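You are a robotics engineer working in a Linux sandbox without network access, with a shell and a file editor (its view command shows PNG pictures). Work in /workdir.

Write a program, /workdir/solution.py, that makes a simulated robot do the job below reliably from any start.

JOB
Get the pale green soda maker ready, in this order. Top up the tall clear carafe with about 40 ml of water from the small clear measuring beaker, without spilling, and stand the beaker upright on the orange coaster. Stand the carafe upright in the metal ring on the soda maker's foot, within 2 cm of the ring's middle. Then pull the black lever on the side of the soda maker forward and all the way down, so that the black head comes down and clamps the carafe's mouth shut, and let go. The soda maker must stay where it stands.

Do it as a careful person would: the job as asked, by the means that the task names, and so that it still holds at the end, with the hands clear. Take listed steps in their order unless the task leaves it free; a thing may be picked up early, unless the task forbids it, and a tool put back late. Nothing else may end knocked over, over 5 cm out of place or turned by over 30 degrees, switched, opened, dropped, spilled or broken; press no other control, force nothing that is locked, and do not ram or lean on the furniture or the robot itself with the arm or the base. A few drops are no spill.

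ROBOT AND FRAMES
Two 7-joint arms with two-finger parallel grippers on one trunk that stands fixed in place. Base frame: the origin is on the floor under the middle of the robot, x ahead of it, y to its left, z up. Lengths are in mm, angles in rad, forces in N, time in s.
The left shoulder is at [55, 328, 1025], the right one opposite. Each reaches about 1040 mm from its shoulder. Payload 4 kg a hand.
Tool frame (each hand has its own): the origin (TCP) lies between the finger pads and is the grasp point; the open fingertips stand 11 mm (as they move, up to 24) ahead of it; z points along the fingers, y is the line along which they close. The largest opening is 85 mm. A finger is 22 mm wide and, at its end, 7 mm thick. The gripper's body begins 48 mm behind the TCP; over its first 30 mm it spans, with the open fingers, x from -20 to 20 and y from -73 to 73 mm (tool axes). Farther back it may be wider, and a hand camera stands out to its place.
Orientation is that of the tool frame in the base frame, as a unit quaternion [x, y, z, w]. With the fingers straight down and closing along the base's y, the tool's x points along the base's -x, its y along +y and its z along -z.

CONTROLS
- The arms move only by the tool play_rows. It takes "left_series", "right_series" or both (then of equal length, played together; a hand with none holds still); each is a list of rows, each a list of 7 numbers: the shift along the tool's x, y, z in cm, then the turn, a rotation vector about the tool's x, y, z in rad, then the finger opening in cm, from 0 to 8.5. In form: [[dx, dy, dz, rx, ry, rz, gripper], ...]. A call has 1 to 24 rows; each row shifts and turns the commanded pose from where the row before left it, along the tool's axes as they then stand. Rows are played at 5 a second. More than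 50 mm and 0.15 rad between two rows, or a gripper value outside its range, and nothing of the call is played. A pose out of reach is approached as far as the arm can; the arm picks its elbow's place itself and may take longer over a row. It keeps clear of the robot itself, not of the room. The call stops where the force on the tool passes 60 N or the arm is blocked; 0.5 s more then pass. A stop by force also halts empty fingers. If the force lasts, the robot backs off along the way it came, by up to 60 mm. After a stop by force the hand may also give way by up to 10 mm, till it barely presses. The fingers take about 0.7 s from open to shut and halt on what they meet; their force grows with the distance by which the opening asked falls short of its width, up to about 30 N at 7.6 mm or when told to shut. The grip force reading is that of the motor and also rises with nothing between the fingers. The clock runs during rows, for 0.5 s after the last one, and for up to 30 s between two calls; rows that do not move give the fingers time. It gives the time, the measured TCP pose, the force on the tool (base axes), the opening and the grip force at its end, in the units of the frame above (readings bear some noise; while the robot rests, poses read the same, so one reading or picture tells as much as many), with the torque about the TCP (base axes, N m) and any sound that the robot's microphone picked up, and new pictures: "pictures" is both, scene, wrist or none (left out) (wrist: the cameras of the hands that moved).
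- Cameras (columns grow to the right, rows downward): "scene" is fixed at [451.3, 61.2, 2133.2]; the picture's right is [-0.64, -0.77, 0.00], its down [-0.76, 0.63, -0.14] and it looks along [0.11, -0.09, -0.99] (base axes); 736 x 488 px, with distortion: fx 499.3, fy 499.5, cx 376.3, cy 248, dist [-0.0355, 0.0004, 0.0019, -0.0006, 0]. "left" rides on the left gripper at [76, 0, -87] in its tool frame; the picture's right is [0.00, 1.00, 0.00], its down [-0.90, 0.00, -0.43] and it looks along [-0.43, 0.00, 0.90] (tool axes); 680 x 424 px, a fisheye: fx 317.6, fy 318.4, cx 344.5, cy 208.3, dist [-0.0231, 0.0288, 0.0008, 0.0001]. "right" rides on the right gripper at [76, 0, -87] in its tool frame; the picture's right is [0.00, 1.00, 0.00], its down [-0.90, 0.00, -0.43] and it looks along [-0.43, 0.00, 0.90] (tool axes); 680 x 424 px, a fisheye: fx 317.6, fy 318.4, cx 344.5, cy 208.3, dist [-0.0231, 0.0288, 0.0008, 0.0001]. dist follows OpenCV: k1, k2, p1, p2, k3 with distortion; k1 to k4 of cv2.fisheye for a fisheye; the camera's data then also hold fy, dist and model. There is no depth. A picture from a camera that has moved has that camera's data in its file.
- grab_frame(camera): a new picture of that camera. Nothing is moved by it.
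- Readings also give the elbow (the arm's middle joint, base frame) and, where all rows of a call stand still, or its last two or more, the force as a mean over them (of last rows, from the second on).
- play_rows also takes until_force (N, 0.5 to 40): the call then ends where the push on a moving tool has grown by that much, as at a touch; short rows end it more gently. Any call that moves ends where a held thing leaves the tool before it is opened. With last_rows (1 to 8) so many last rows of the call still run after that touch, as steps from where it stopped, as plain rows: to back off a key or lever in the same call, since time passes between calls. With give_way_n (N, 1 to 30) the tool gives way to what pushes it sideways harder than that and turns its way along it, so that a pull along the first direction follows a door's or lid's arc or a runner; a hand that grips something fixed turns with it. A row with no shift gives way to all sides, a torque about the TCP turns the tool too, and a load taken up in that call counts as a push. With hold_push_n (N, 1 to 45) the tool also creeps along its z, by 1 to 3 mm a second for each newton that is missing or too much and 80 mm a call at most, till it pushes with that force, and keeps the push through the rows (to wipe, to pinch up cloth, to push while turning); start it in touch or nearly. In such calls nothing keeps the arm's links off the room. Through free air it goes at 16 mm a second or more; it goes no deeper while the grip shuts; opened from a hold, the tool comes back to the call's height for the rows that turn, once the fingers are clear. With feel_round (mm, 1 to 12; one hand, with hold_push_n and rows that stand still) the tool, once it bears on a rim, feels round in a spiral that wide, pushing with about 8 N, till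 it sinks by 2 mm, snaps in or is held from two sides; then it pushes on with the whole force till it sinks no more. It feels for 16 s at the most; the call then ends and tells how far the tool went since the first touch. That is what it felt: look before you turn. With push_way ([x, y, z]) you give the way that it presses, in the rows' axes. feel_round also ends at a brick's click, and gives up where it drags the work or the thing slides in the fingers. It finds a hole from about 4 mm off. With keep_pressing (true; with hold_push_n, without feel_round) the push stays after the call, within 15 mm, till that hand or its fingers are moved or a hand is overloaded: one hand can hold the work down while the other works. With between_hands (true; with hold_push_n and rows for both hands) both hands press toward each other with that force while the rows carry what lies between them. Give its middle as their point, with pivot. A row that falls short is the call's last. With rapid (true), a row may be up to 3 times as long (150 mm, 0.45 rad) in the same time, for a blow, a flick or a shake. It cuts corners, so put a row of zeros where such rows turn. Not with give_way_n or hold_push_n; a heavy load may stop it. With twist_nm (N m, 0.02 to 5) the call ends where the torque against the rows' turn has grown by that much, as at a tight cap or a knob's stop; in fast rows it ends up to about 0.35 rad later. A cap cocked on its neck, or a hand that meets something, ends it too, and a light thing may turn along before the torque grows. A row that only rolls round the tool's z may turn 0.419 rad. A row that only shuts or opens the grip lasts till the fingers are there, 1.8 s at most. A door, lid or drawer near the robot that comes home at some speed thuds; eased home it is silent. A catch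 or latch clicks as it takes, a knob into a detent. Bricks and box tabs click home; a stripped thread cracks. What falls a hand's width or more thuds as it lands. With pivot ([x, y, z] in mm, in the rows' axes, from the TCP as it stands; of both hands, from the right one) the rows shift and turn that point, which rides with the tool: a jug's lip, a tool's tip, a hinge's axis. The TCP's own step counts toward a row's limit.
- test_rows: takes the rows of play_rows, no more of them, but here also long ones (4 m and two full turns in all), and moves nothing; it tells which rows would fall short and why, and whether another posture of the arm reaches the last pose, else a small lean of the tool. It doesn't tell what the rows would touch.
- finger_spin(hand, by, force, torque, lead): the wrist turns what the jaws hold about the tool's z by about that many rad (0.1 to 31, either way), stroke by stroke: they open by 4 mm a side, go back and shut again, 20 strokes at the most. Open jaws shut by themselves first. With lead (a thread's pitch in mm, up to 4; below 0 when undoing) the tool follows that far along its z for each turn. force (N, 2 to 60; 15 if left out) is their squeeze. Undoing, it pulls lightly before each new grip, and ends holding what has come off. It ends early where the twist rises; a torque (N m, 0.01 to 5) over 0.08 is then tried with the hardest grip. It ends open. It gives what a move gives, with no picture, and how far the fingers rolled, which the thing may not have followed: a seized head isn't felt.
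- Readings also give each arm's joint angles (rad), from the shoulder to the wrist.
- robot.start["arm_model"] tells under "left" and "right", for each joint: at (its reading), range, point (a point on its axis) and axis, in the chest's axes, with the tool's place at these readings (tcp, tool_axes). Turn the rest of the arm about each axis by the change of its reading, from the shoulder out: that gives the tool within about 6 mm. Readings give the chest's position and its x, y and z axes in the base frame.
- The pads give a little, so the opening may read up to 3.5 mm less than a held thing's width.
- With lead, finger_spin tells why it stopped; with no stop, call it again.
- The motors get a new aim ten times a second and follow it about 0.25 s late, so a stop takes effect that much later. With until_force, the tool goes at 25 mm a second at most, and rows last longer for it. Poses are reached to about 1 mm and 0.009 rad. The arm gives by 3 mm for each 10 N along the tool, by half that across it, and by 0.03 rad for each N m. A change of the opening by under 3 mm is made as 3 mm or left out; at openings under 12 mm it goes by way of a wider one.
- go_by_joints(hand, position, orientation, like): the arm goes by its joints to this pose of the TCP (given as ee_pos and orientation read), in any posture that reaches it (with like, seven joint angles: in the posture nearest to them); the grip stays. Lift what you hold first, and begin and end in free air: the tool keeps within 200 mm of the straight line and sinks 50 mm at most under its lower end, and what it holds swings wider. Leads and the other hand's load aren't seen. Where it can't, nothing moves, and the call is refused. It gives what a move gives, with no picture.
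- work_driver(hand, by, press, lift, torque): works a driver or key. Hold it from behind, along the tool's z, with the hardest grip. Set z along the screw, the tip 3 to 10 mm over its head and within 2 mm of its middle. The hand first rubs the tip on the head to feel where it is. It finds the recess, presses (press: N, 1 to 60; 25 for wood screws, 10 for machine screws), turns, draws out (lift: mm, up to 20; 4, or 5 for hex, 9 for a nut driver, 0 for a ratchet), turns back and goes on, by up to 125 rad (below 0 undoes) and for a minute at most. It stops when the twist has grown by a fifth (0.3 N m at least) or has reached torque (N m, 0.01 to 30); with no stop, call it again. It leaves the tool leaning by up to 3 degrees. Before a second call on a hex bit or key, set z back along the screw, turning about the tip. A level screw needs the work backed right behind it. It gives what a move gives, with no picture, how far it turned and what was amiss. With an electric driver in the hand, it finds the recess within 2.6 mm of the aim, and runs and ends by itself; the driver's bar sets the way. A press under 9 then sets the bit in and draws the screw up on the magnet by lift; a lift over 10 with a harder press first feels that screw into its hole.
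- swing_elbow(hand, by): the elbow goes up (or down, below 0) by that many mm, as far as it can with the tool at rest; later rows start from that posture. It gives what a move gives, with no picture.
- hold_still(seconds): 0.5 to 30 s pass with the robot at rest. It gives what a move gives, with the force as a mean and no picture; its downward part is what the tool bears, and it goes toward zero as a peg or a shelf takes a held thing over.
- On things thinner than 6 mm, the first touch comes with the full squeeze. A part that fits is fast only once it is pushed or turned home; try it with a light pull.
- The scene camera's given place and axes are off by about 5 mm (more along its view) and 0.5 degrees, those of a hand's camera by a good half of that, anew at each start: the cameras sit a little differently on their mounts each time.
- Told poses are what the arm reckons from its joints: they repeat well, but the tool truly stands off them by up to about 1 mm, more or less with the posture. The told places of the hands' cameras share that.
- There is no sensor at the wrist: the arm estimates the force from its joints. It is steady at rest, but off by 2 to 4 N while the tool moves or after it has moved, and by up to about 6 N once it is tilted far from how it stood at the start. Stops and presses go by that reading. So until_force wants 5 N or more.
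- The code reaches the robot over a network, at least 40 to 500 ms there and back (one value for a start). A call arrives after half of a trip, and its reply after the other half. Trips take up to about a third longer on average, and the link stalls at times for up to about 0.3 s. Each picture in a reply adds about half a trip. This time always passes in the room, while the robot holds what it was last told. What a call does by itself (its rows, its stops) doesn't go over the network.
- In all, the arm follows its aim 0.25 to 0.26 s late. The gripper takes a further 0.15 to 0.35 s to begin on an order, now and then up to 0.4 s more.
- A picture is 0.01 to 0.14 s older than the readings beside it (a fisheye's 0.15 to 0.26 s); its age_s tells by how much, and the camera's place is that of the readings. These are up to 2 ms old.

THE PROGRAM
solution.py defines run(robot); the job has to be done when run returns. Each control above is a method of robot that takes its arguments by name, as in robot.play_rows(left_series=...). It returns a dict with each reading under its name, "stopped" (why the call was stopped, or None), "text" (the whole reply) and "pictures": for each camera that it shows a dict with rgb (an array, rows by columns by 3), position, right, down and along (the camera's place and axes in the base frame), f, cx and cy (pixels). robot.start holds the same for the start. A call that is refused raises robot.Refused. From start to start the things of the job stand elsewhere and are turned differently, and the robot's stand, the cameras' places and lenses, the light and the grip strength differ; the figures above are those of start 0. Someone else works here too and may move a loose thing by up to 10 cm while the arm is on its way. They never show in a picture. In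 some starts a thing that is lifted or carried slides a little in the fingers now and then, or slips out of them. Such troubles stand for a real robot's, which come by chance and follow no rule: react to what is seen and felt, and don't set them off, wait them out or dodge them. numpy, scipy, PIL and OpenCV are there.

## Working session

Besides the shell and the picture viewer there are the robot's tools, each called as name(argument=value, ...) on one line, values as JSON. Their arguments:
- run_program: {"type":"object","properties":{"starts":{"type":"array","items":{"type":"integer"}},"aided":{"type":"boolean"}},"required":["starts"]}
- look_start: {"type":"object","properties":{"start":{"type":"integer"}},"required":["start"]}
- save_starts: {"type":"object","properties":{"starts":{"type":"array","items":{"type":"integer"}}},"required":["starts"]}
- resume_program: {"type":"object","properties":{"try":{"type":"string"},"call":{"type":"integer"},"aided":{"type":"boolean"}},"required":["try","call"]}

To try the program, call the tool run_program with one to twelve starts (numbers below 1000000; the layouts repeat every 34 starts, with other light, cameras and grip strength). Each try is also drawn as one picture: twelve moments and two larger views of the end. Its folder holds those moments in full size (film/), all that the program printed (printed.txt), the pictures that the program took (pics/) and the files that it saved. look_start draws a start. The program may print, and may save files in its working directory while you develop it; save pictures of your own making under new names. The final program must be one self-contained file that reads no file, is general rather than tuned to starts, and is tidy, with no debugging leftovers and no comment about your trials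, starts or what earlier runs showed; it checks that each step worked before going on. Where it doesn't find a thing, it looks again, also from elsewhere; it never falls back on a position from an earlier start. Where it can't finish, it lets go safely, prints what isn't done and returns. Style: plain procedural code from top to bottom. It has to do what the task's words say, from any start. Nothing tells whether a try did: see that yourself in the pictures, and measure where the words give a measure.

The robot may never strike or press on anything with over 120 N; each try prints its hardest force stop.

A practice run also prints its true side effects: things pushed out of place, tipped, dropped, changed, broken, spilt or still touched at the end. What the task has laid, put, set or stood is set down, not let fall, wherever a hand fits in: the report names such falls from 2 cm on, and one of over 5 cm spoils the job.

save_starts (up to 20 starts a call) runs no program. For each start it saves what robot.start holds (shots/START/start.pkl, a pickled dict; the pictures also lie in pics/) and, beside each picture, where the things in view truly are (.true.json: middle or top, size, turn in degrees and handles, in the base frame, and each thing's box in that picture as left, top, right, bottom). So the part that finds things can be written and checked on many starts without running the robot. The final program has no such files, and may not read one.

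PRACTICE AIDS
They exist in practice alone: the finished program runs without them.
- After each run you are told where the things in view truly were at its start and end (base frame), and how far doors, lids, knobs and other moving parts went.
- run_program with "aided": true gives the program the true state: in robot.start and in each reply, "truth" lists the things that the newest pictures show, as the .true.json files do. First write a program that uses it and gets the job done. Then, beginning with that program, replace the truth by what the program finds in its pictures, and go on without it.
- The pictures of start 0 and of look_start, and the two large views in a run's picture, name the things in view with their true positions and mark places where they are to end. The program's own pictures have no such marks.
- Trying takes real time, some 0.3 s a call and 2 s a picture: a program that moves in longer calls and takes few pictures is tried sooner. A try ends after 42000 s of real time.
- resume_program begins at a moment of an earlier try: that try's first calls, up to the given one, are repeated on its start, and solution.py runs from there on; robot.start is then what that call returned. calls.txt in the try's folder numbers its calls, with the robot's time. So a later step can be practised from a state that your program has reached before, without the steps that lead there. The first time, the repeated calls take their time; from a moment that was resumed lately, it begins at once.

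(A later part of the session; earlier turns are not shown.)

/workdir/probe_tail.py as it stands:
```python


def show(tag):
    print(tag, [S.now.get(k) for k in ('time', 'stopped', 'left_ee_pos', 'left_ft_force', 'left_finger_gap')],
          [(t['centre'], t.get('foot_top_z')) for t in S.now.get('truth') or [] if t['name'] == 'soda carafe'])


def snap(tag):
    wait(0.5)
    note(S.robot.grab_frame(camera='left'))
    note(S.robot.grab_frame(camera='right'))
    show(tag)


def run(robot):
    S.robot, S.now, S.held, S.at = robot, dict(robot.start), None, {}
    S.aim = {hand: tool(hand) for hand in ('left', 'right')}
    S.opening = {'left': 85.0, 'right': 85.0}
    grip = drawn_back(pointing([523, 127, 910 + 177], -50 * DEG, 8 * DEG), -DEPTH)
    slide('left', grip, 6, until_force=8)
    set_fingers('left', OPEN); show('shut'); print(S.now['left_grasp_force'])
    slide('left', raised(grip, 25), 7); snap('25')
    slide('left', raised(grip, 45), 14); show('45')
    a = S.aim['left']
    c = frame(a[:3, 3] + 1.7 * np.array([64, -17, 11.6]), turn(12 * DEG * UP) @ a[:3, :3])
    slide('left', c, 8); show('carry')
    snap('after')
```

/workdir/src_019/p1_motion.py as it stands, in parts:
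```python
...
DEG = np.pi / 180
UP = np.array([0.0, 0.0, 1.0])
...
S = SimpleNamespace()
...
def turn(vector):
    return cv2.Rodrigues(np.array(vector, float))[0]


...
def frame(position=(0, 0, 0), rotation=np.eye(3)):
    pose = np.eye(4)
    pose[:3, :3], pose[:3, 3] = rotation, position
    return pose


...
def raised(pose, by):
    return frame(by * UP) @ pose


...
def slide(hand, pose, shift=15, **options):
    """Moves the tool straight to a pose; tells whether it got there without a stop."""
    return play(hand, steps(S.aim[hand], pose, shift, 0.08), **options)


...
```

resume_program(try="018_start44", call=146, aided=true)

```text
start 44: the program ran to its end; ended at 335 s after 11 calls; force stops 0; side effects: soda carafe is still touched; picture: runs/029_start44/film.png
truly, at the start (base frame, mm): small measuring beaker middle [641.0, 226.0, 945.0], turned 174.0 degrees; soda carafe middle [542.0, 55.0, 1007.0], turned 44.0 degrees; cork coaster middle [837.0, 125.0, 913.0], turned 179.0 degrees; soda maker stand top [755.0, -10.0, 926.0], turned -90.0 degrees; soda maker clamp lever middle [770.0, -64.0, 1268.0], turned to 0.1 degrees (shut 0.0, open 85.0); strawberry middle [550.0, -338.0, 929.0], turned -154.0 degrees; strawberry middle [581.0, -297.0, 929.0], turned 86.0 degrees; blue berry dish middle [580.0, -320.0, 921.0], turned 90.0 degrees; strawberry middle [604.0, -330.0, 930.0], turned -29.0 degrees; yellow pasta dish middle [615.0, 370.0, 936.0], turned 90.0 degrees; pasta maker start button middle [701.0, 325.0, 1123.0], slid to -0.0 (shut 0.0, open 3.0); pasta die ring middle [689.0, 370.0, 1035.0], turned to 60.0 degrees (shut 0.0, open 60.0); white milk pitcher middle [570.0, -100.0, 972.0], turned -90.0 degrees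; blender speed dial middle [717.0, -320.0, 995.0], turned to 0.0 degrees (shut 0.0, open 120.0); blender jug middle [810.0, -345.0, 1163.0], turned -90.0 degrees; blender drive middle [810.0, -320.0, 1056.0], turned to 0.0 degrees (shut 0.0, open 180.0)
truly, at the end (base frame, mm): small measuring beaker middle [856.0, 124.0, 951.0], turned -180.0 degrees; soda carafe middle [614.0, 55.0, 1034.0], turned 43.0 degrees; cork coaster middle [837.0, 125.0, 913.0], turned 179.0 degrees; soda maker stand top [755.0, -10.0, 926.0], turned -90.0 degrees; soda maker clamp lever middle [770.0, -64.0, 1268.0], turned to 0.1 degrees (shut 0.0, open 85.0); soda maker head middle [755.0, -10.0, 1182.0], slid to 0.2 (shut 0.0, open 53.0); soda maker gas button middle [780.0, -10.0, 1274.0], slid to -0.0 (shut 0.0, open 8.0); soda maker middle [800.0, -10.0, 1086.0], turned -90.0 degrees; white milk pitcher middle [570.0, -100.0, 972.0], turned -90.0 degrees; pasta maker start button middle [701.0, 325.0, 1123.0], slid to -0.0 (shut 0.0, open 3.0); pasta die ring middle [689.0, 370.0, 1035.0], turned to 60.0 degrees (shut 0.0, open 60.0); strawberry middle [550.0, -338.0, 929.0], turned -154.0 degrees; strawberry middle [581.0, -297.0, 929.0], turned 86.0 degrees; yellow pasta dish middle [615.0, 370.0, 936.0], turned 90.0 degrees; blue berry dish middle [580.0, -320.0, 921.0], turned 90.0 degrees; strawberry middle [604.0, -330.0, 930.0], turned -29.0 degrees
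truly, parts that move: soda maker clamp lever turns from 0 (shut) to 85 (open) degrees: 0.1 at the start, 0.1 to 0.1 on the way, 0.1 at the end; pasta maker start button slides from 0 (shut) to 3 (open) mm: -0 at the start, -0 to -0 on the way, -0 at the end; pasta die ring turns from 0 (shut) to 60 (open) degrees: 60 at the start, 60 to 60 on the way, 60 at the end; blender speed dial turns from 0 (shut) to 120 (open) degrees: 0 at the start, 0 to 0 on the way, 0 at the end; blender drive turns from 0 (shut) to 180 (open) degrees: 0 at the start, 0 to 0 on the way, 0 at the end; soda maker head slides from 0 (shut) to 53 (open) mm: 0.2 at the start, 0.2 to 0.2 on the way, 0.2 at the end; soda maker gas button slides from 0 (shut) to 8 (open) mm: -0 at the start, -0 to -0 on the way, -0 at the end; pasta maker lid turns from 0 (shut) to 98 (open) degrees: -0 at the start, -0 to -0 on the way, -0 at the end
shut [325.2, None, [548.5, 55.3, 1085.8], [-0.9, -0.2, -0.4], 56.0] [([542.0, 55.0, 1007.0], [910.0, 1104.0])]
18.7
25 [327.3, None, [549.3, 54.6, 1112.0], [0.6, 0.1, 2.0], 55.3] [([542.0, 54.0, 1007.0], [910.0, 1104.0])]
25 [328.5, None, [549.3, 54.6, 1112.0], [0.9, -0.2, 2.5], 55.3] [([542.0, 54.0, 1007.0], [910.0, 1104.0])]
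18.7
46 [330.2, None, [549.2, 54.9, 1131.3], [0.7, -1.3, -7.9], 55.3] [([543.0, 55.0, 1026.0], [929.0, 1124.0])]
carry [332.7, None, [619.5, 55.0, 1138.9], [-0.9, -1.5, -6.0], 55.3] [([613.0, 55.0, 1034.0], [937.0, 1132.0])]
after [333.9, None, [619.7, 55.0, 1138.8], [-1.1, -1.7, -6.1], 55.3] [([614.0, 55.0, 1034.0], [937.0, 1132.0])]
18.3
```

```bash
cd /workdir; (cat src/p1_motion.py; echo "DEPTH, OPEN = 10, 0"; cat probe_tail.py) > solution.py
```

```text
(no output)
```

resume_program(try="020_start56", call=141, aided=true)

```text
start 56: the program ran to its end; ended at 327 s after 11 calls; force stops 0; side effects: soda carafe is still touched; picture: runs/030_start56/film.png
truly, at the start (base frame, mm): small measuring beaker middle [590.0, 220.0, 945.0], turned 180.0 degrees; soda carafe middle [523.0, 127.0, 1007.0], turned -34.0 degrees; cork coaster middle [832.0, 174.0, 913.0], turned 47.0 degrees; soda maker stand top [755.0, -10.0, 926.0], turned -90.0 degrees; soda maker clamp lever middle [770.0, -64.0, 1268.0], turned to 0.1 degrees (shut 0.0, open 85.0); strawberry middle [550.0, -338.0, 929.0], turned -154.0 degrees; strawberry middle [581.0, -297.0, 929.0], turned 86.0 degrees; blue berry dish middle [580.0, -320.0, 921.0], turned 90.0 degrees; strawberry middle [604.0, -330.0, 930.0], turned -29.0 degrees; yellow pasta dish middle [615.0, 370.0, 936.0], turned 90.0 degrees; pasta maker start button middle [701.0, 325.0, 1123.0], slid to -0.0 (shut 0.0, open 3.0); pasta die ring middle [689.0, 370.0, 1035.0], turned to 60.0 degrees (shut 0.0, open 60.0); white milk pitcher middle [570.0, -100.0, 972.0], turned -90.0 degrees; blender speed dial middle [717.0, -320.0, 995.0], turned to 0.0 degrees (shut 0.0, open 120.0); blender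 jug middle [810.0, -345.0, 1163.0], turned -90.0 degrees; blender drive middle [810.0, -320.0, 1056.0], turned to 0.0 degrees (shut 0.0, open 180.0)
truly, at the end (base frame, mm): small measuring beaker middle [850.0, 166.0, 951.0], turned -167.0 degrees; soda carafe middle [630.0, 97.0, 1071.0], turned -22.0 degrees; cork coaster middle [832.0, 174.0, 913.0], turned 47.0 degrees; soda maker stand top [755.0, -10.0, 926.0], turned -90.0 degrees; soda maker clamp lever middle [770.0, -64.0, 1268.0], turned to 0.1 degrees (shut 0.0, open 85.0); soda maker head middle [755.0, -10.0, 1182.0], slid to 0.2 (shut 0.0, open 53.0); soda maker gas button middle [780.0, -10.0, 1274.0], slid to -0.0 (shut 0.0, open 8.0); soda maker middle [800.0, -10.0, 1086.0], turned -90.0 degrees; pasta maker start button middle [701.0, 325.0, 1123.0], slid to -0.0 (shut 0.0, open 3.0); white milk pitcher middle [570.0, -100.0, 972.0], turned -90.0 degrees; pasta die ring middle [689.0, 370.0, 1035.0], turned to 60.0 degrees (shut 0.0, open 60.0); yellow pasta dish middle [615.0, 370.0, 936.0], turned 90.0 degrees; pasta maker lid middle [857.0, 370.0, 1183.0], turned to -0.0 degrees (shut 0.0, open 98.0); pasta maker middle [830.0, 370.0, 1040.0], turned -90.0 degrees; pasta maker tub middle [860.0, 370.0, 1117.0], turned -90.0 degrees; strawberry middle [550.0, -338.0, 929.0], turned -154.0 degrees
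truly, parts that move: soda maker clamp lever turns from 0 (shut) to 85 (open) degrees: 0.1 at the start, 0.1 to 0.1 on the way, 0.1 at the end; pasta maker start button slides from 0 (shut) to 3 (open) mm: -0 at the start, -0 to -0 on the way, -0 at the end; pasta die ring turns from 0 (shut) to 60 (open) degrees: 60 at the start, 60 to 60 on the way, 60 at the end; blender speed dial turns from 0 (shut) to 120 (open) degrees: 0 at the start, 0 to 0 on the way, 0 at the end; blender drive turns from 0 (shut) to 180 (open) degrees: 0 at the start, 0 to 0 on the way, 0 at the end; soda maker head slides from 0 (shut) to 53 (open) mm: 0.2 at the start, 0.2 to 0.2 on the way, 0.2 at the end; soda maker gas button slides from 0 (shut) to 8 (open) mm: -0 at the start, -0 to -0 on the way, -0 at the end; pasta maker lid turns from 0 (shut) to 98 (open) degrees: -0 at the start, -0 to -0 on the way, -0 at the end
shut [316.6, None, [529.2, 119.6, 1084.9], [-1.9, -1.2, 2.0], 56.4] [([523.0, 127.0, 1007.0], [910.0, 1104.0])]
39.1
25 [319.3, None, [529.4, 119.4, 1109.9], [0.1, -0.2, -5.4], 56.4] [([523.0, 127.0, 1032.0], [935.0, 1129.0])]
45 [321.0, None, [529.8, 119.4, 1130.1], [0.6, 0.4, -4.4], 56.4] [([524.0, 127.0, 1052.0], [955.0, 1150.0])]
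carry [324.7, None, [638.6, 90.9, 1148.9], [-1.3, 0.7, -4.0], 56.4] [([631.0, 97.0, 1071.0], [974.0, 1169.0])]
after [325.9, None, [638.2, 90.9, 1149.2], [-1.3, 0.7, -4.1], 56.4] [([630.0, 97.0, 1071.0], [974.0, 1169.0])]
```

```bash
cd /workdir; (cat src/p1_motion.py; echo "DEPTH, OPEN = 0, 0"; cat probe_tail.py) > solution.py
```

```text
(no output)
```

resume_program(try="020_start56", call=141, aided=true)

```text
start 56: the program ran to its end; ended at 326 s after 11 calls; force stops 0; side effects: soda carafe is still touched; picture: runs/031_start56/film.png
truly, at the start (base frame, mm): small measuring beaker middle [590.0, 220.0, 945.0], turned 180.0 degrees; soda carafe middle [523.0, 127.0, 1007.0], turned -34.0 degrees; cork coaster middle [832.0, 174.0, 913.0], turned 47.0 degrees; soda maker stand top [755.0, -10.0, 926.0], turned -90.0 degrees; soda maker clamp lever middle [770.0, -64.0, 1268.0], turned to 0.1 degrees (shut 0.0, open 85.0); strawberry middle [550.0, -338.0, 929.0], turned -154.0 degrees; strawberry middle [581.0, -297.0, 929.0], turned 86.0 degrees; blue berry dish middle [580.0, -320.0, 921.0], turned 90.0 degrees; strawberry middle [604.0, -330.0, 930.0], turned -29.0 degrees; yellow pasta dish middle [615.0, 370.0, 936.0], turned 90.0 degrees; pasta maker start button middle [701.0, 325.0, 1123.0], slid to -0.0 (shut 0.0, open 3.0); pasta die ring middle [689.0, 370.0, 1035.0], turned to 60.0 degrees (shut 0.0, open 60.0); white milk pitcher middle [570.0, -100.0, 972.0], turned -90.0 degrees; blender speed dial middle [717.0, -320.0, 995.0], turned to 0.0 degrees (shut 0.0, open 120.0); blender jug middle [810.0, -345.0, 1163.0], turned -90.0 degrees; blender drive middle [810.0, -320.0, 1056.0], turned to 0.0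 degrees (shut 0.0, open 180.0)
truly, at the end (base frame, mm): small measuring beaker middle [850.0, 166.0, 951.0], turned -167.0 degrees; soda carafe middle [631.0, 98.0, 1069.0], turned -26.0 degrees; cork coaster middle [832.0, 174.0, 913.0], turned 47.0 degrees; soda maker stand top [755.0, -10.0, 926.0], turned -90.0 degrees; soda maker clamp lever middle [770.0, -64.0, 1268.0], turned to 0.1 degrees (shut 0.0, open 85.0); soda maker head middle [755.0, -10.0, 1182.0], slid to 0.2 (shut 0.0, open 53.0); soda maker gas button middle [780.0, -10.0, 1274.0], slid to -0.0 (shut 0.0, open 8.0); pasta maker start button middle [701.0, 325.0, 1123.0], slid to -0.0 (shut 0.0, open 3.0); soda maker middle [800.0, -10.0, 1086.0], turned -90.0 degrees; white milk pitcher middle [570.0, -100.0, 972.0], turned -90.0 degrees; pasta die ring middle [689.0, 370.0, 1035.0], turned to 60.0 degrees (shut 0.0, open 60.0); yellow pasta dish middle [615.0, 370.0, 936.0], turned 90.0 degrees; pasta maker lid middle [857.0, 370.0, 1183.0], turned to -0.0 degrees (shut 0.0, open 98.0); pasta maker middle [830.0, 370.0, 1040.0], turned -90.0 degrees; pasta maker tub middle [860.0, 370.0, 1117.0], turned -90.0 degrees; strawberry middle [550.0, -338.0, 929.0], turned -154.0 degrees
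truly, parts that move: soda maker clamp lever turns from 0 (shut) to 85 (open) degrees: 0.1 at the start, 0.1 to 0.1 on the way, 0.1 at the end; pasta maker start button slides from 0 (shut) to 3 (open) mm: -0 at the start, -0 to -0 on the way, -0 at the end; pasta die ring turns from 0 (shut) to 60 (open) degrees: 60 at the start, 60 to 60 on the way, 60 at the end; blender speed dial turns from 0 (shut) to 120 (open) degrees: 0 at the start, 0 to 0 on the way, 0 at the end; blender drive turns from 0 (shut) to 180 (open) degrees: 0 at the start, 0 to 0 on the way, 0 at the end; soda maker head slides from 0 (shut) to 53 (open) mm: 0.2 at the start, 0.2 to 0.2 on the way, 0.2 at the end; soda maker gas button slides from 0 (shut) to 8 (open) mm: -0 at the start, -0 to -0 on the way, -0 at the end; pasta maker lid turns from 0 (shut) to 98 (open) degrees: -0 at the start, -0 to -0 on the way, -0 at the end
shut [316.1, None, [523.5, 126.4, 1087.6], [-0.9, 0.4, 1.7], 55.4] [([523.0, 127.0, 1007.0], [910.0, 1104.0])]
39.1
25 [318.8, None, [523.8, 126.4, 1112.3], [-0.1, -0.6, -4.2], 54.8] [([522.0, 128.0, 1030.0], [933.0, 1127.0])]
45 [320.4, None, [523.8, 126.7, 1132.4], [0.5, -0.8, -4.9], 54.8] [([522.0, 128.0, 1050.0], [953.0, 1148.0])]
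carry [324.1, None, [632.0, 97.1, 1151.4], [0.4, 0.2, -3.9], 54.8] [([630.0, 98.0, 1069.0], [972.0, 1167.0])]
after [325.3, None, [632.2, 97.3, 1151.3], [0.0, 0.2, -4.1], 54.8] [([631.0, 98.0, 1069.0], [972.0, 1167.0])]
```

```bash
cd /workdir; python - <<'E'
s=open('probe_tail.py').read()
s=s[:s.index('    a = S.aim')]+'''    a = raised(S.aim['left'], 4)
    c = frame(a[:3, 3] + 1.7 * np.array([64, -17, 0]), turn(12 * DEG * UP) @ a[:3, :3])
    for leg in range(6):
        ok = slide('left', a if leg % 2 else c, 6); show('carry')
        if not ok or S.now['left_finger_gap'] < 53:
            break
    snap('after')
'''
open('probe_tail.py','w').write(s)
E
(cat src/p1_motion.py; echo "DEPTH, OPEN = 0, 0"; cat probe_tail.py) > solution.py
```

```text
(no output)
```

resume_program(try="020_start56", call=141, aided=true)

```text
start 56: the program ran to its end; ended at 349 s after 16 calls; force stops 0; side effects: soda carafe is still touched; picture: runs/032_start56/film.png
truly, at the start (base frame, mm): small measuring beaker middle [590.0, 220.0, 945.0], turned 180.0 degrees; soda carafe middle [523.0, 127.0, 1007.0], turned -34.0 degrees; cork coaster middle [832.0, 174.0, 913.0], turned 47.0 degrees; soda maker stand top [755.0, -10.0, 926.0], turned -90.0 degrees; soda maker clamp lever middle [770.0, -64.0, 1268.0], turned to 0.1 degrees (shut 0.0, open 85.0); strawberry middle [550.0, -338.0, 929.0], turned -154.0 degrees; strawberry middle [581.0, -297.0, 929.0], turned 86.0 degrees; blue berry dish middle [580.0, -320.0, 921.0], turned 90.0 degrees; strawberry middle [604.0, -330.0, 930.0], turned -29.0 degrees; yellow pasta dish middle [615.0, 370.0, 936.0], turned 90.0 degrees; pasta maker start button middle [701.0, 325.0, 1123.0], slid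 to -0.0 (shut 0.0, open 3.0); pasta die ring middle [689.0, 370.0, 1035.0], turned to 60.0 degrees (shut 0.0, open 60.0); white milk pitcher middle [570.0, -100.0, 972.0], turned -90.0 degrees; blender speed dial middle [717.0, -320.0, 995.0], turned to 0.0 degrees (shut 0.0, open 120.0); blender jug middle [810.0, -345.0, 1163.0], turned -90.0 degrees; blender drive middle [810.0, -320.0, 1056.0], turned to 0.0 degrees (shut 0.0, open 180.0)
truly, at the end (base frame, mm): small measuring beaker middle [850.0, 166.0, 951.0], turned -167.0 degrees; soda carafe middle [523.0, 128.0, 1054.0], turned -38.0 degrees; cork coaster middle [832.0, 174.0, 913.0], turned 47.0 degrees; soda maker stand top [755.0, -10.0, 926.0], turned -90.0 degrees; soda maker clamp lever middle [770.0, -64.0, 1268.0], turned to 0.1 degrees (shut 0.0, open 85.0); pasta maker start button middle [701.0, 325.0, 1123.0], slid to -0.0 (shut 0.0, open 3.0); soda maker head middle [755.0, -10.0, 1182.0], slid to 0.2 (shut 0.0, open 53.0); white milk pitcher middle [570.0, -100.0, 972.0], turned -90.0 degrees; pasta die ring middle [689.0, 370.0, 1035.0], turned to 60.0 degrees (shut 0.0, open 60.0); soda maker gas button middle [780.0, -10.0, 1274.0], slid to -0.0 (shut 0.0, open 8.0); yellow pasta dish middle [615.0, 370.0, 936.0], turned 90.0 degrees; soda maker middle [800.0, -10.0, 1086.0], turned -90.0 degrees; strawberry middle [550.0, -338.0, 929.0], turned -154.0 degrees; strawberry middle [581.0, -297.0, 929.0], turned 86.0 degrees; blue berry dish middle [580.0, -320.0, 921.0], turned 90.0 degrees; strawberry middle [604.0, -330.0, 930.0], turned -29.0 degrees
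truly, parts that move: soda maker clamp lever turns from 0 (shut) to 85 (open) degrees: 0.1 at the start, 0.1 to 0.1 on the way, 0.1 at the end; pasta maker start button slides from 0 (shut) to 3 (open) mm: -0 at the start, -0 to -0 on the way, -0 at the end; pasta die ring turns from 0 (shut) to 60 (open) degrees: 60 at the start, 60 to 60 on the way, 60 at the end; blender speed dial turns from 0 (shut) to 120 (open) degrees: 0 at the start, 0 to 0 on the way, 0 at the end; blender drive turns from 0 (shut) to 180 (open) degrees: 0 at the start, 0 to 0 on the way, 0 at the end; soda maker head slides from 0 (shut) to 53 (open) mm: 0.2 at the start, 0.2 to 0.2 on the way, 0.2 at the end; soda maker gas button slides from 0 (shut) to 8 (open) mm: -0 at the start, -0 to -0 on the way, -0 at the end; pasta maker lid turns from 0 (shut) to 98 (open) degrees: -0 at the start, -0 to -0 on the way, -0 at the end
shut [316.1, None, [523.5, 126.4, 1087.6], [-0.9, 0.4, 1.7], 55.4] [([523.0, 127.0, 1007.0], [910.0, 1104.0])]
39.1
25 [318.8, None, [523.8, 126.4, 1112.3], [0.2, -0.8, -4.5], 55.4] [([523.0, 127.0, 1032.0], [934.0, 1129.0])]
45 [320.4, None, [523.8, 126.6, 1132.4], [0.6, -0.8, -4.9], 55.4] [([523.0, 127.0, 1052.0], [955.0, 1149.0])]
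carry [324.9, None, [632.5, 98.2, 1135.6], [-1.5, 0.1, -3.6], 54.8] [([631.0, 99.0, 1054.0], [956.0, 1151.0])]
carry [329.4, None, [524.1, 127.4, 1136.4], [0.1, -1.6, -4.6], 54.8] [([523.0, 129.0, 1054.0], [957.0, 1151.0])]
carry [333.9, None, [632.5, 98.1, 1135.7], [-0.8, -0.6, -4.0], 54.8] [([631.0, 99.0, 1054.0], [956.0, 1151.0])]
carry [338.4, None, [523.2, 127.5, 1136.4], [0.5, -1.2, -4.0], 54.8] [([522.0, 128.0, 1054.0], [957.0, 1152.0])]
carry [342.9, None, [632.4, 98.0, 1135.9], [-0.9, 0.2, -5.1], 54.8] [([631.0, 99.0, 1054.0], [956.0, 1151.0])]
carry [347.4, None, [523.9, 126.8, 1136.3], [0.5, -0.8, -4.1], 54.8] [([523.0, 128.0, 1054.0], [957.0, 1151.0])]
after [348.6, None, [524.1, 126.7, 1136.3], [0.5, -0.8, -4.0], 54.8] [([523.0, 128.0, 1054.0], [957.0, 1151.0])]
```

```bash
cd /workdir && cat build.sh && diff -r src src_019; ./build.sh final && cmp solution.py src_019/solution_final.py && wc solution.py && ls
```

```text
#!/bin/bash
# build.sh dev | final
cd /workdir/src
case $1 in
 dev) cat p1_motion.py p2_vision.py p3_steps.py rec.py;;
 final) cat p1_motion.py p2_vision.py p3_steps.py | grep -v -E '^\s*(log\(|S\.dbg = )';;
esac > ../solution.py
python -c "compile(open('/workdir/solution.py').read(),'s','exec')"
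Only in src: arm.py
Only in src: base.py
Only in src: dev.py
Only in src: e1.py
Only in src: e2.py
Only in src: e3.py
Only in src: e4.py
Only in src: rec.py
Only in src_019: solution_final.py
Only in src: stub.py
 1272  7547 58273 solution.py
allfake.sh
build.sh
ed.py
emu.py
fake.py
gv.py
kin.py
layouts.txt
lev.py
mont.py
off.py
pics
probe_tail.py
probe_tail2.py
rect.py
replay.py
runs
rv.py
shapefit.py
shots
slips.py
solution.py
src
src_016
src_017
src_018
src_019
src_ok15
src_old1
src_old2
start0
summ.sh
sv.py
t1.py
t2.py
t_app.py
t_aside.py
t_c42.py
t_c43.py
t_c44.py
t_c45.py
t_c46.py
t_cal.py
t_f.py
t_g.py
t_g2.py
t_g3.py
t_g4.py
t_h.py
t_hand.py
t_head.py
t_held.py
t_held2.py
t_ik.py
t_ik2.py
t_l4.py
t_l5.py
t_level.py
t_level2.py
t_level3.py
t_lever.py
t_map.py
t_map2.py
t_mem.py
t_mid.py
t_orange.py
t_search.py
t_true_hand.py
t_w.py
t_watch.py
t_x.py
t_x2.py
tab.py
v
vt.py
```

```bash
cd /workdir && cat src/p1_motion.py
```

```text
"""Tops up the carafe from the beaker, stands both in their places and clamps the soda maker.

Lengths are in mm, angles in rad, poses are 4 x 4 matrices in the base frame.
"""
from types import SimpleNamespace

import cv2
import numpy as np
from scipy import ndimage, optimize, spatial
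from scipy.spatial.transform import Rotation

DEG = np.pi / 180
UP = np.array([0.0, 0.0, 1.0])
COUNTER = 910.0
SHOULDER, WRIST = np.array([55.0, 328, 1025]), 320.0
WANTED_ML, ENOUGH_ML = 40.0, 34.0

# Shapes, each in its own frame on the counter. Cylinders are (x, y, radius, bottom, top).
# The beaker's x points to its spout; the soda maker's points from the ring to the column.
BEAKER_TOP, BEAKER_FLOOR, SPOUT = 70.0, 5.0, 33.0
CARAFE_TOP, NECK = 194.0, 177.0
COASTER_TOP, FOOT_TOP, HEAD_TRAVEL = 6.0, 16.0, 53.3
LEVER_PIVOT = np.array([15.0, -56.0, 322.0])
SOLIDS = {
    'beaker': [(0, 0, 26, 0, 70), (27, 0, 6, 58, 70), (-33, 0, 7, 12, 66), (-46, 0, 7, 12, 66), (-58, 0, 7, 12, 66)],
    'carafe': [(0, 0, 39, 0, 135), (0, 0, 34, 135, 160), (0, 0, 28.5, 160, 194)],
    'coaster': [(0, 0, 48, 0, 6)],
    'maker': [(-10, 0, 65, 0, 24), (45, 0, 63, 0, 16), (100, 0, 63, 0, 16), (107, 0, 44, 0, 352),
              (0, 0, 42, 298, 352), (40, 0, 42, 298, 352), (80, 0, 42, 298, 352), (0, 0, 33, 256, 298),
              (25, 0, 19, 352, 372), (15, -56, 11, 312, 412), (-25, -56, 11, 312, 340), (-60, -56, 15, 312, 340)],
}
# Boxes of the hand behind its fingers, in the tool frame: x from, x to, half width, z from, z to.
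HAND_BOXES = [(-18, 18, 40, -100, -48), (-56, -37, 18, -120, -84), (65, 100, 15, -115, -84),
              (36, 75, 46, -168, -140)]

MAP_CORNER, MAP_CELL, MAP_SIZE = np.array([-150.0, -750, COUNTER + 5]), 10.0, (130, 150, 70)
MAP_GRID = MAP_CORNER[:, None, None, None] + MAP_CELL * np.indices(MAP_SIZE)
LEAST_ROOM = 5.0

OPENING = {'beaker': 70.0, 'carafe': 85.0}
READY_TILT, LEVER_DOWN = 24 * DEG, 80 * DEG
ML_PER_MM = 1.85
# The height of the water that stays in the beaker, and the tilt in degrees that leaves it there.
TILT_FOR_LEVEL = [(8, 82), (13, 75.5), (16, 72), (18.7, 69), (22.3, 66), (26, 62.5), (33, 55)]

S = SimpleNamespace()
RANDOM = np.random.default_rng(0)


class Trouble(Exception):
    """A step did not work, or things are not as they were."""


class NoRoom(Trouble):
    """The map leaves the hand no room for a step."""


# ---------------------------------------------------------------- poses

def turn(vector):
    return cv2.Rodrigues(np.array(vector, float))[0]


def turn_between(a, b):
    """The rotation vector that takes pose a to pose b, in a's axes."""
    return Rotation.from_matrix(a[:3, :3].T @ b[:3, :3]).as_rotvec()


def frame(position=(0, 0, 0), rotation=np.eye(3)):
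    pose = np.eye(4)
    pose[:3, :3], pose[:3, 3] = rotation, position
    return pose


def carry(pose, points):
    return np.asarray(points, float) @ pose[:3, :3].T + pose[:3, 3]


def heading(azimuth):
    return np.array([np.cos(azimuth), np.sin(azimuth), 0.0])


def azimuth_of(vector):
    return np.arctan2(vector[1], vector[0])


def standing(x, y, yaw=0.0, z=COUNTER):
    return frame([x, y, z], turn(yaw * UP))


def lean_of(pose):
    return np.arccos(min(pose[2, 2], 1.0))


def pointing(position, azimuth, pitch, roll=0.0):
    """The tool pose with its fingers pitched down along an azimuth and its camera on top."""
    return frame(position, turn(azimuth * UP) @ turn([0, pitch + np.pi / 2, 0]) @ turn([0, 0, np.pi + roll]))


def looking(eye, target):
    """The tool pose whose camera is at eye and looks at target."""
    way = np.subtract(target, eye)
    pitch = np.arctan2(-way[2], np.hypot(way[0], way[1])) - 0.444
    return pointing(eye, azimuth_of(way), pitch) @ frame([-76, 0, 87])


def raised(pose, by):
    return frame(by * UP) @ pose


def drawn_back(pose, by):
    return pose @ frame([0, 0, -by])


def stood_off(pose):
    """The pose behind and above a grip, from where the hand comes in and to where it leaves."""
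    return raised(drawn_back(pose, 42), 53)


def steps(a, b, shift, angle=0.1):
    """Evenly spaced poses after a, up to b."""
    way, spin = b[:3, 3] - a[:3, 3], turn_between(a, b)
    count = int(np.ceil(max(np.linalg.norm(way) / shift, np.linalg.norm(spin) / angle, 1e-6)))
    return [frame(a[:3, 3] + way * k / count, a[:3, :3] @ turn(spin * k / count)) for k in range(1, count + 1)]


# ---------------------------------------------------------------- the arms

def note(reply):
    S.now.update(reply)
    return reply


def wait(seconds):
    note(S.robot.hold_still(seconds=seconds))
    check_hold()


def tool(hand):
    return frame(S.now[hand + '_ee_pos'], Rotation.from_quat(S.now[hand + '_orientation']).as_matrix())


def joints(hand):
    return np.array(S.now[hand + '_joint angles'])


def forward(hand, q):
    """The tool pose, and a point on each joint's axis with that axis, at the joint angles q."""
    model = S.robot.start['arm_model'][hand]
    rotation, shift = np.eye(3), np.array(S.robot.start['chest position'])
    points, axes = [], []
    for point, axis, change in zip(np.array(model['point']), np.array(model['axis']), q - np.array(model['at'])):
        points.append(rotation @ point + shift)
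        axes.append(rotation @ axis)
        rotation = rotation @ turn(axis * change)
        shift = points[-1] - rotation @ point
    pose = frame(rotation @ model['tcp'] + shift, rotation @ np.transpose(model['tool_axes']))
    return pose, np.array(points), np.array(axes)


def posture(hand, pose, near=None):
    """Joint angles for a pose, or None: those nearest to near, or else with the elbow upright."""
    low, high = (np.array(S.robot.start['arm_model'][hand]['range']) + [0.06, -0.06]).T
    side = 1 if hand == 'left' else -1
    wrist = carry(pose, [0, 0, -WRIST])
    inward = np.clip(-side * azimuth_of(wrist - SHOULDER * [1, side, 1]), -1.3, 1.3)
    q = np.array([inward, 0.1, 0, 1.7, 0, 0.3, 0]) if near is None else near
    for count in range(45):
        reached, points, axes = forward(hand, q)
        there = carry(reached, [0, 0, -WRIST])
        miss = np.r_[(wrist - there) / 300, reached[:3, :3] @ turn_between(reached, pose)]
        settling = near is None and count < 25
        if np.linalg.norm(miss) < 0.003 and not settling:
            return q
        jacobian = np.r_[np.cross(axes, there - points).T / 300, axes.T]
        if settling and count < 12:
            jacobian[3:, :4] = 0
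        pull = settling * np.array([0, 0, 0.03, 0, 0.004, 0, 0.001])
        change = np.linalg.solve(jacobian.T @ jacobian + np.diag(pull + 0.003), jacobian.T @ miss - pull * q)
        q = q + change * 0.4 / max(np.abs(change).max(), 0.4)
        if settling and count > 8 and 2 * abs(q[4]) + abs(q[6]) > 1.5 * np.pi:
            q[4:] = q[4] - np.pi * np.sign(q[4]), -q[5], q[6] - np.pi * np.sign(q[6])
        q = np.clip(q, low, high)
    return None


def reaches(hand, poses):
    """Whether the arm can run through these poses in rows, clear of things and with its elbow upright."""
    q = None
    for pose in poses[:1] + [pose for a, b in zip(poses, poses[1:]) for pose in steps(a, b, 30)]:
        last, q = q, posture(hand, pose, q)
        if q is None or abs(q[2]) > 0.9 or not 0.3 < q[3] < 2.42 or distance(arm_points(hand, q)[:18]).min() < 60:
            return False
        if last is not None and np.abs(q - last).max() > 0.3:
            return False
    return True


def play(hand, poses, **options):
    """Plays a row for each pose, or more for a long step; tells whether all of them ran without a stop."""
    poses = [pose for a, b in zip([S.aim[hand]] + poses, poses) for pose in steps(a, b, 45, 0.14)]
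    for first in range(0, len(poses), 24):
        rows = []
        for pose in poses[first:first + 24]:
            last = S.aim[hand]
            shift = last[:3, :3].T @ (pose[:3, 3] - last[:3, 3]) / 10
            rows.append([*shift.tolist(), *turn_between(last, pose).tolist(), S.opening[hand] / 10])
            S.aim[hand] = pose
        reply = note(S.robot.play_rows(**{hand + '_series': rows}, **options))
        if reply['stopped'] or np.linalg.norm(tool(hand)[:3, 3] - S.aim[hand][:3, 3]) > 12:
            S.aim[hand] = tool(hand)
            check_hold()
            return False
    check_hold()
    return True


def slide(hand, pose, shift=15, **options):
    """Moves the tool straight to a pose; tells whether it got there without a stop."""
    return play(hand, steps(S.aim[hand], pose, shift, 0.08), **options)


def set_fingers(hand, opening):
    """Opens or shuts the fingers and returns the gap between them."""
    S.opening[hand] = float(opening)
    play(hand, [S.aim[hand]] * 2)
    return S.now[hand + '_finger_gap']


def held_pose():
    return tool('left') @ S.in_hand


def ground(name, places):
    """The height on which a thing stands at these places."""
    base, top = {'beaker': ('coaster', COASTER_TOP), 'carafe': ('maker', FOOT_TOP)}.get(name, (name, 0))
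    return COUNTER + (top and top * (np.linalg.norm(places[..., :2] - S.at[base][:2, 3], axis=-1) < 40))


def release():
    """Notes that what was held now stands under the hand, and returns its name."""
    name, pose, S.held = S.held, held_pose(), None
    S.at[name] = standing(*pose[:2, 3], azimuth_of(pose[:3, 0]), ground(name, pose[:3, 3]))
    return name


def check_hold():
    if S.held and S.now['left_finger_gap'] < 40:
        raise Trouble(f'the {release()} slipped out of the fingers')


# ---------------------------------------------------------------- keeping clear

def box_points(x_from, x_to, y_from, y_to, z_from, z_to):
    spans = [np.linspace(a, b, int((b - a) / 14) + 2) for a, b in ((x_from, x_to), (y_from, y_to), (z_from, z_to))]
    return np.stack(np.meshgrid(*spans), -1).reshape(-1, 3)


def circle(radius, z, count=24, start=0.0, end=2 * np.pi):
    angle = start + (np.arange(count) + 0.5) / count * (end - start)
    return np.stack([radius * np.cos(angle), radius * np.sin(angle), z + 0 * angle], -1)


def hand_points(opening):
    finger = np.r_[box_points(-11, 11, opening / 2, opening / 2 + 12, -20, 19),
                   box_points(-17, 17, opening / 2 + 8, opening / 2 + 33, -40, -21),
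                   box_points(-17, 17, 54, max(66, opening / 2 + 35), -84, -45)]
    wrist = [circle(38 if z > -260 else 50, z, 14) for z in range(-100, -370, -20)]
    boxes = [box_points(a, b, -half, half, c, d) for a, b, half, c, d in HAND_BOXES]
    return np.concatenate([finger, finger * [1, -1, 1], *wrist, *boxes])


def solid_points(name):
    return np.concatenate([circle(radius, z, int(radius / 2) + 3) + [x, y, 0]
                           for x, y, radius, bottom, top in SOLIDS[name]
                           for z in np.linspace(bottom, top, int((top - bottom) / 14) + 2)])


def laden(name, in_hand):
    """The points of the left hand with a thing in it."""
    return np.r_[hand_points(54), carry(in_hand, solid_points(name))]


def gap_to(name, pose, points):
    """How far each point is from a thing of the job."""
    x, y, radius, bottom, top = np.array(SOLIDS[name], float).T[..., None]
    px, py, pz = carry(np.linalg.inv(pose), points).T
    out, over = np.hypot(px - x, py - y) - radius, np.maximum(bottom - pz, pz - top)
    return (np.hypot(np.maximum(out, 0), np.maximum(over, 0)) + np.minimum(np.maximum(out, over), 0)).min(0)


def set_map(full):
    """Notes for each cell how far it is from the full ones and from the robot's post and head."""
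    x, y, z = MAP_GRID
    full = full | (x < -15) & (abs(y) < 50) | (x < 45) & (abs(y) < 120) & (z > 1420)
    S.map = MAP_CELL * (ndimage.distance_transform_edt(~full) - (ndimage.distance_transform_edt(full) - 1).clip(0)) - 1


def map_cells(points):
    return tuple(np.clip(np.rint((points - MAP_CORNER) / MAP_CELL).astype(int), 0, np.array(MAP_SIZE) - 1).T)


def distance(points, without=()):
    """How far each point is from the things of the job and from the other things on the counter."""
    return np.min([S.map[map_cells(points)]] + [gap_to(name, pose, points) for name, pose in S.at.items()
                                                if name not in without and name != S.held], 0)


def room(poses, body, without=()):
    """The least clearance of a body, given as points, at these poses; gives up where it is too small."""
    least = np.inf
    for pose in poses[::-1]:
        if least > LEAST_ROOM:
            least = min(least, distance(carry(pose, body), without).min())
    return least


def arm_points(hand, q):
    """Points along the middle of the upper arm, the forearm and the wrist."""
    pose, points, _ = forward(hand, q)
    corners = [points[1], points[3], points[5], carry(pose, [0, 0, -100])]
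    return np.concatenate([np.linspace(a, b, 9) for a, b in zip(corners, corners[1:])])


def way_room(hand, way, body, lean_limit, needed):
    """The least clearance on a way by the joints, through these postures; gives up below needed.

    Near its ends the way may be as tight as they are.
    """
    other = 'right' if hand == 'left' else 'left'
    other_hand, other_arm = carry(tool(other), hand_points(85)[::12]), arm_points(other, joints(other))

    def placed(q):
        pose, arm = forward(hand, q)[0], arm_points(hand, q)
        points = carry(pose, body)
        return pose, points, min(distance(points).min(), distance(arm[:18]).min() - 55, points[:, 2].min() - COUNTER,
                                 np.linalg.norm(points[::9, None] - other_hand, axis=2).min() - 30,
                                 np.linalg.norm(points[::9, None] - other_arm, axis=2).min() - 70,
                                 np.linalg.norm(arm[:, None] - other_arm, axis=2).min() - 120)

    ends = [placed(way[0]), placed(way[-1])]
    least, points = np.inf, ends[0][1]
    for a, b in zip(way, way[1:]):
        stride = 0.07 / (np.abs(b - a).max() + 1e-6)
        share, step = 0.0, stride / 5
        while share < 1 and least > needed:
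            share, last = min(share + step, 1), points
            pose, points, clearance = placed(a + (b - a) * share)
            if hand == 'left' and S.held and lean_of(pose @ S.in_hand) > lean_limit:
                return -np.inf
            if all(clearance < tight - 3 + 0.1 * np.linalg.norm(points - there, axis=1).max()
                   for _, there, tight in ends):
                least = min(least, clearance)
            step = min(stride, step * max(clearance, 10) / (np.linalg.norm(points - last, axis=1).max() + 1e-6))
    return least


def route(hand, goal):
    """Postures that lead to the goal pose, by way of others where that gives more room or keeps a load upright."""
    start, end = joints(hand), posture(hand, goal)
    if end is None:
        raise Trouble('a pose is out of reach')
    loaded = hand == 'left' and S.held
    body = laden(S.held, S.in_hand) if loaded else hand_points(S.now[hand + '_finger_gap'])
    lean_limit = max(lean_of(goal @ S.in_hand), lean_of(held_pose()), 8 * DEG) + 2 * DEG if loaded else np.pi
    best, best_room = [end], way_room(hand, [start, end], body, lean_limit, 0)
    for count in range(500):
        if best_room > max(25 - count / 15, LEAST_ROOM):
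            return best
        vias, bulge = [], (RANDOM.normal(size=3) * [1, 1, 0.5] + [-0.5, 0, 0.7]) * min(30 + count, 120)
        for share in np.linspace(0, 1, 3 + count % 4)[1:-1]:
            near = start + (end - start) * np.r_[[share] * 6, np.clip(RANDOM.normal(share, count / 400), 0, 1)]
            via = frame(bulge * np.sqrt(np.sin(share * np.pi)) + RANDOM.normal(size=3) * 15) @ forward(hand, near)[0]
            if loaded:
                via[:3, :3] = turn(np.cross((via @ S.in_hand)[:3, 2], UP) * RANDOM.uniform(0.65, 1)) @ via[:3, :3]
            vias.append(posture(hand, via, near))
        if all(q is not None and abs(q[2]) < 0.9 for q in vias):
            least = way_room(hand, [start, *vias, end], body, lean_limit, max(best_room, 0))
            if least > best_room:
                best, best_room = vias + [end], least
    raise NoRoom('there is no clear way for the hand')


def hop(hand, q):
    """Goes by the joints to q, in halves where the tool would swing wide or the arm finds no way."""
    way = np.linspace(joints(hand), q, 9)
    places = np.array([forward(hand, part)[0][:3, 3] for part in way])
    wide = np.linalg.norm(places - np.linspace(places[0], places[-1], 9), axis=1).max()
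    if wide < 130 and places[:, 2].min() > min(places[0, 2], places[-1, 2]) - 30:
        pose = forward(hand, q)[0]
        try:
            reply = note(S.robot.go_by_joints(hand=hand, position=pose[:3, 3].tolist(), like=q.tolist(),
                                              orientation=Rotation.from_matrix(pose[:3, :3]).as_quat().tolist()))
        except S.robot.Refused as refusal:
            if np.abs(q - way[0]).max() < 0.15:
                raise Trouble(f'the arm finds no way: {refusal}')
        else:
            S.aim[hand] = tool(hand) if reply['stopped'] else pose
            check_hold()
            if reply['stopped']:
                raise Trouble('the arm was stopped on its way: ' + reply['stopped'])
            return
    hop(hand, way[4])
    hop(hand, q)


def travel(hand, goal):
    """Takes the tool through free air to the goal pose."""
    for q in route(hand, goal):
        hop(hand, q)
```

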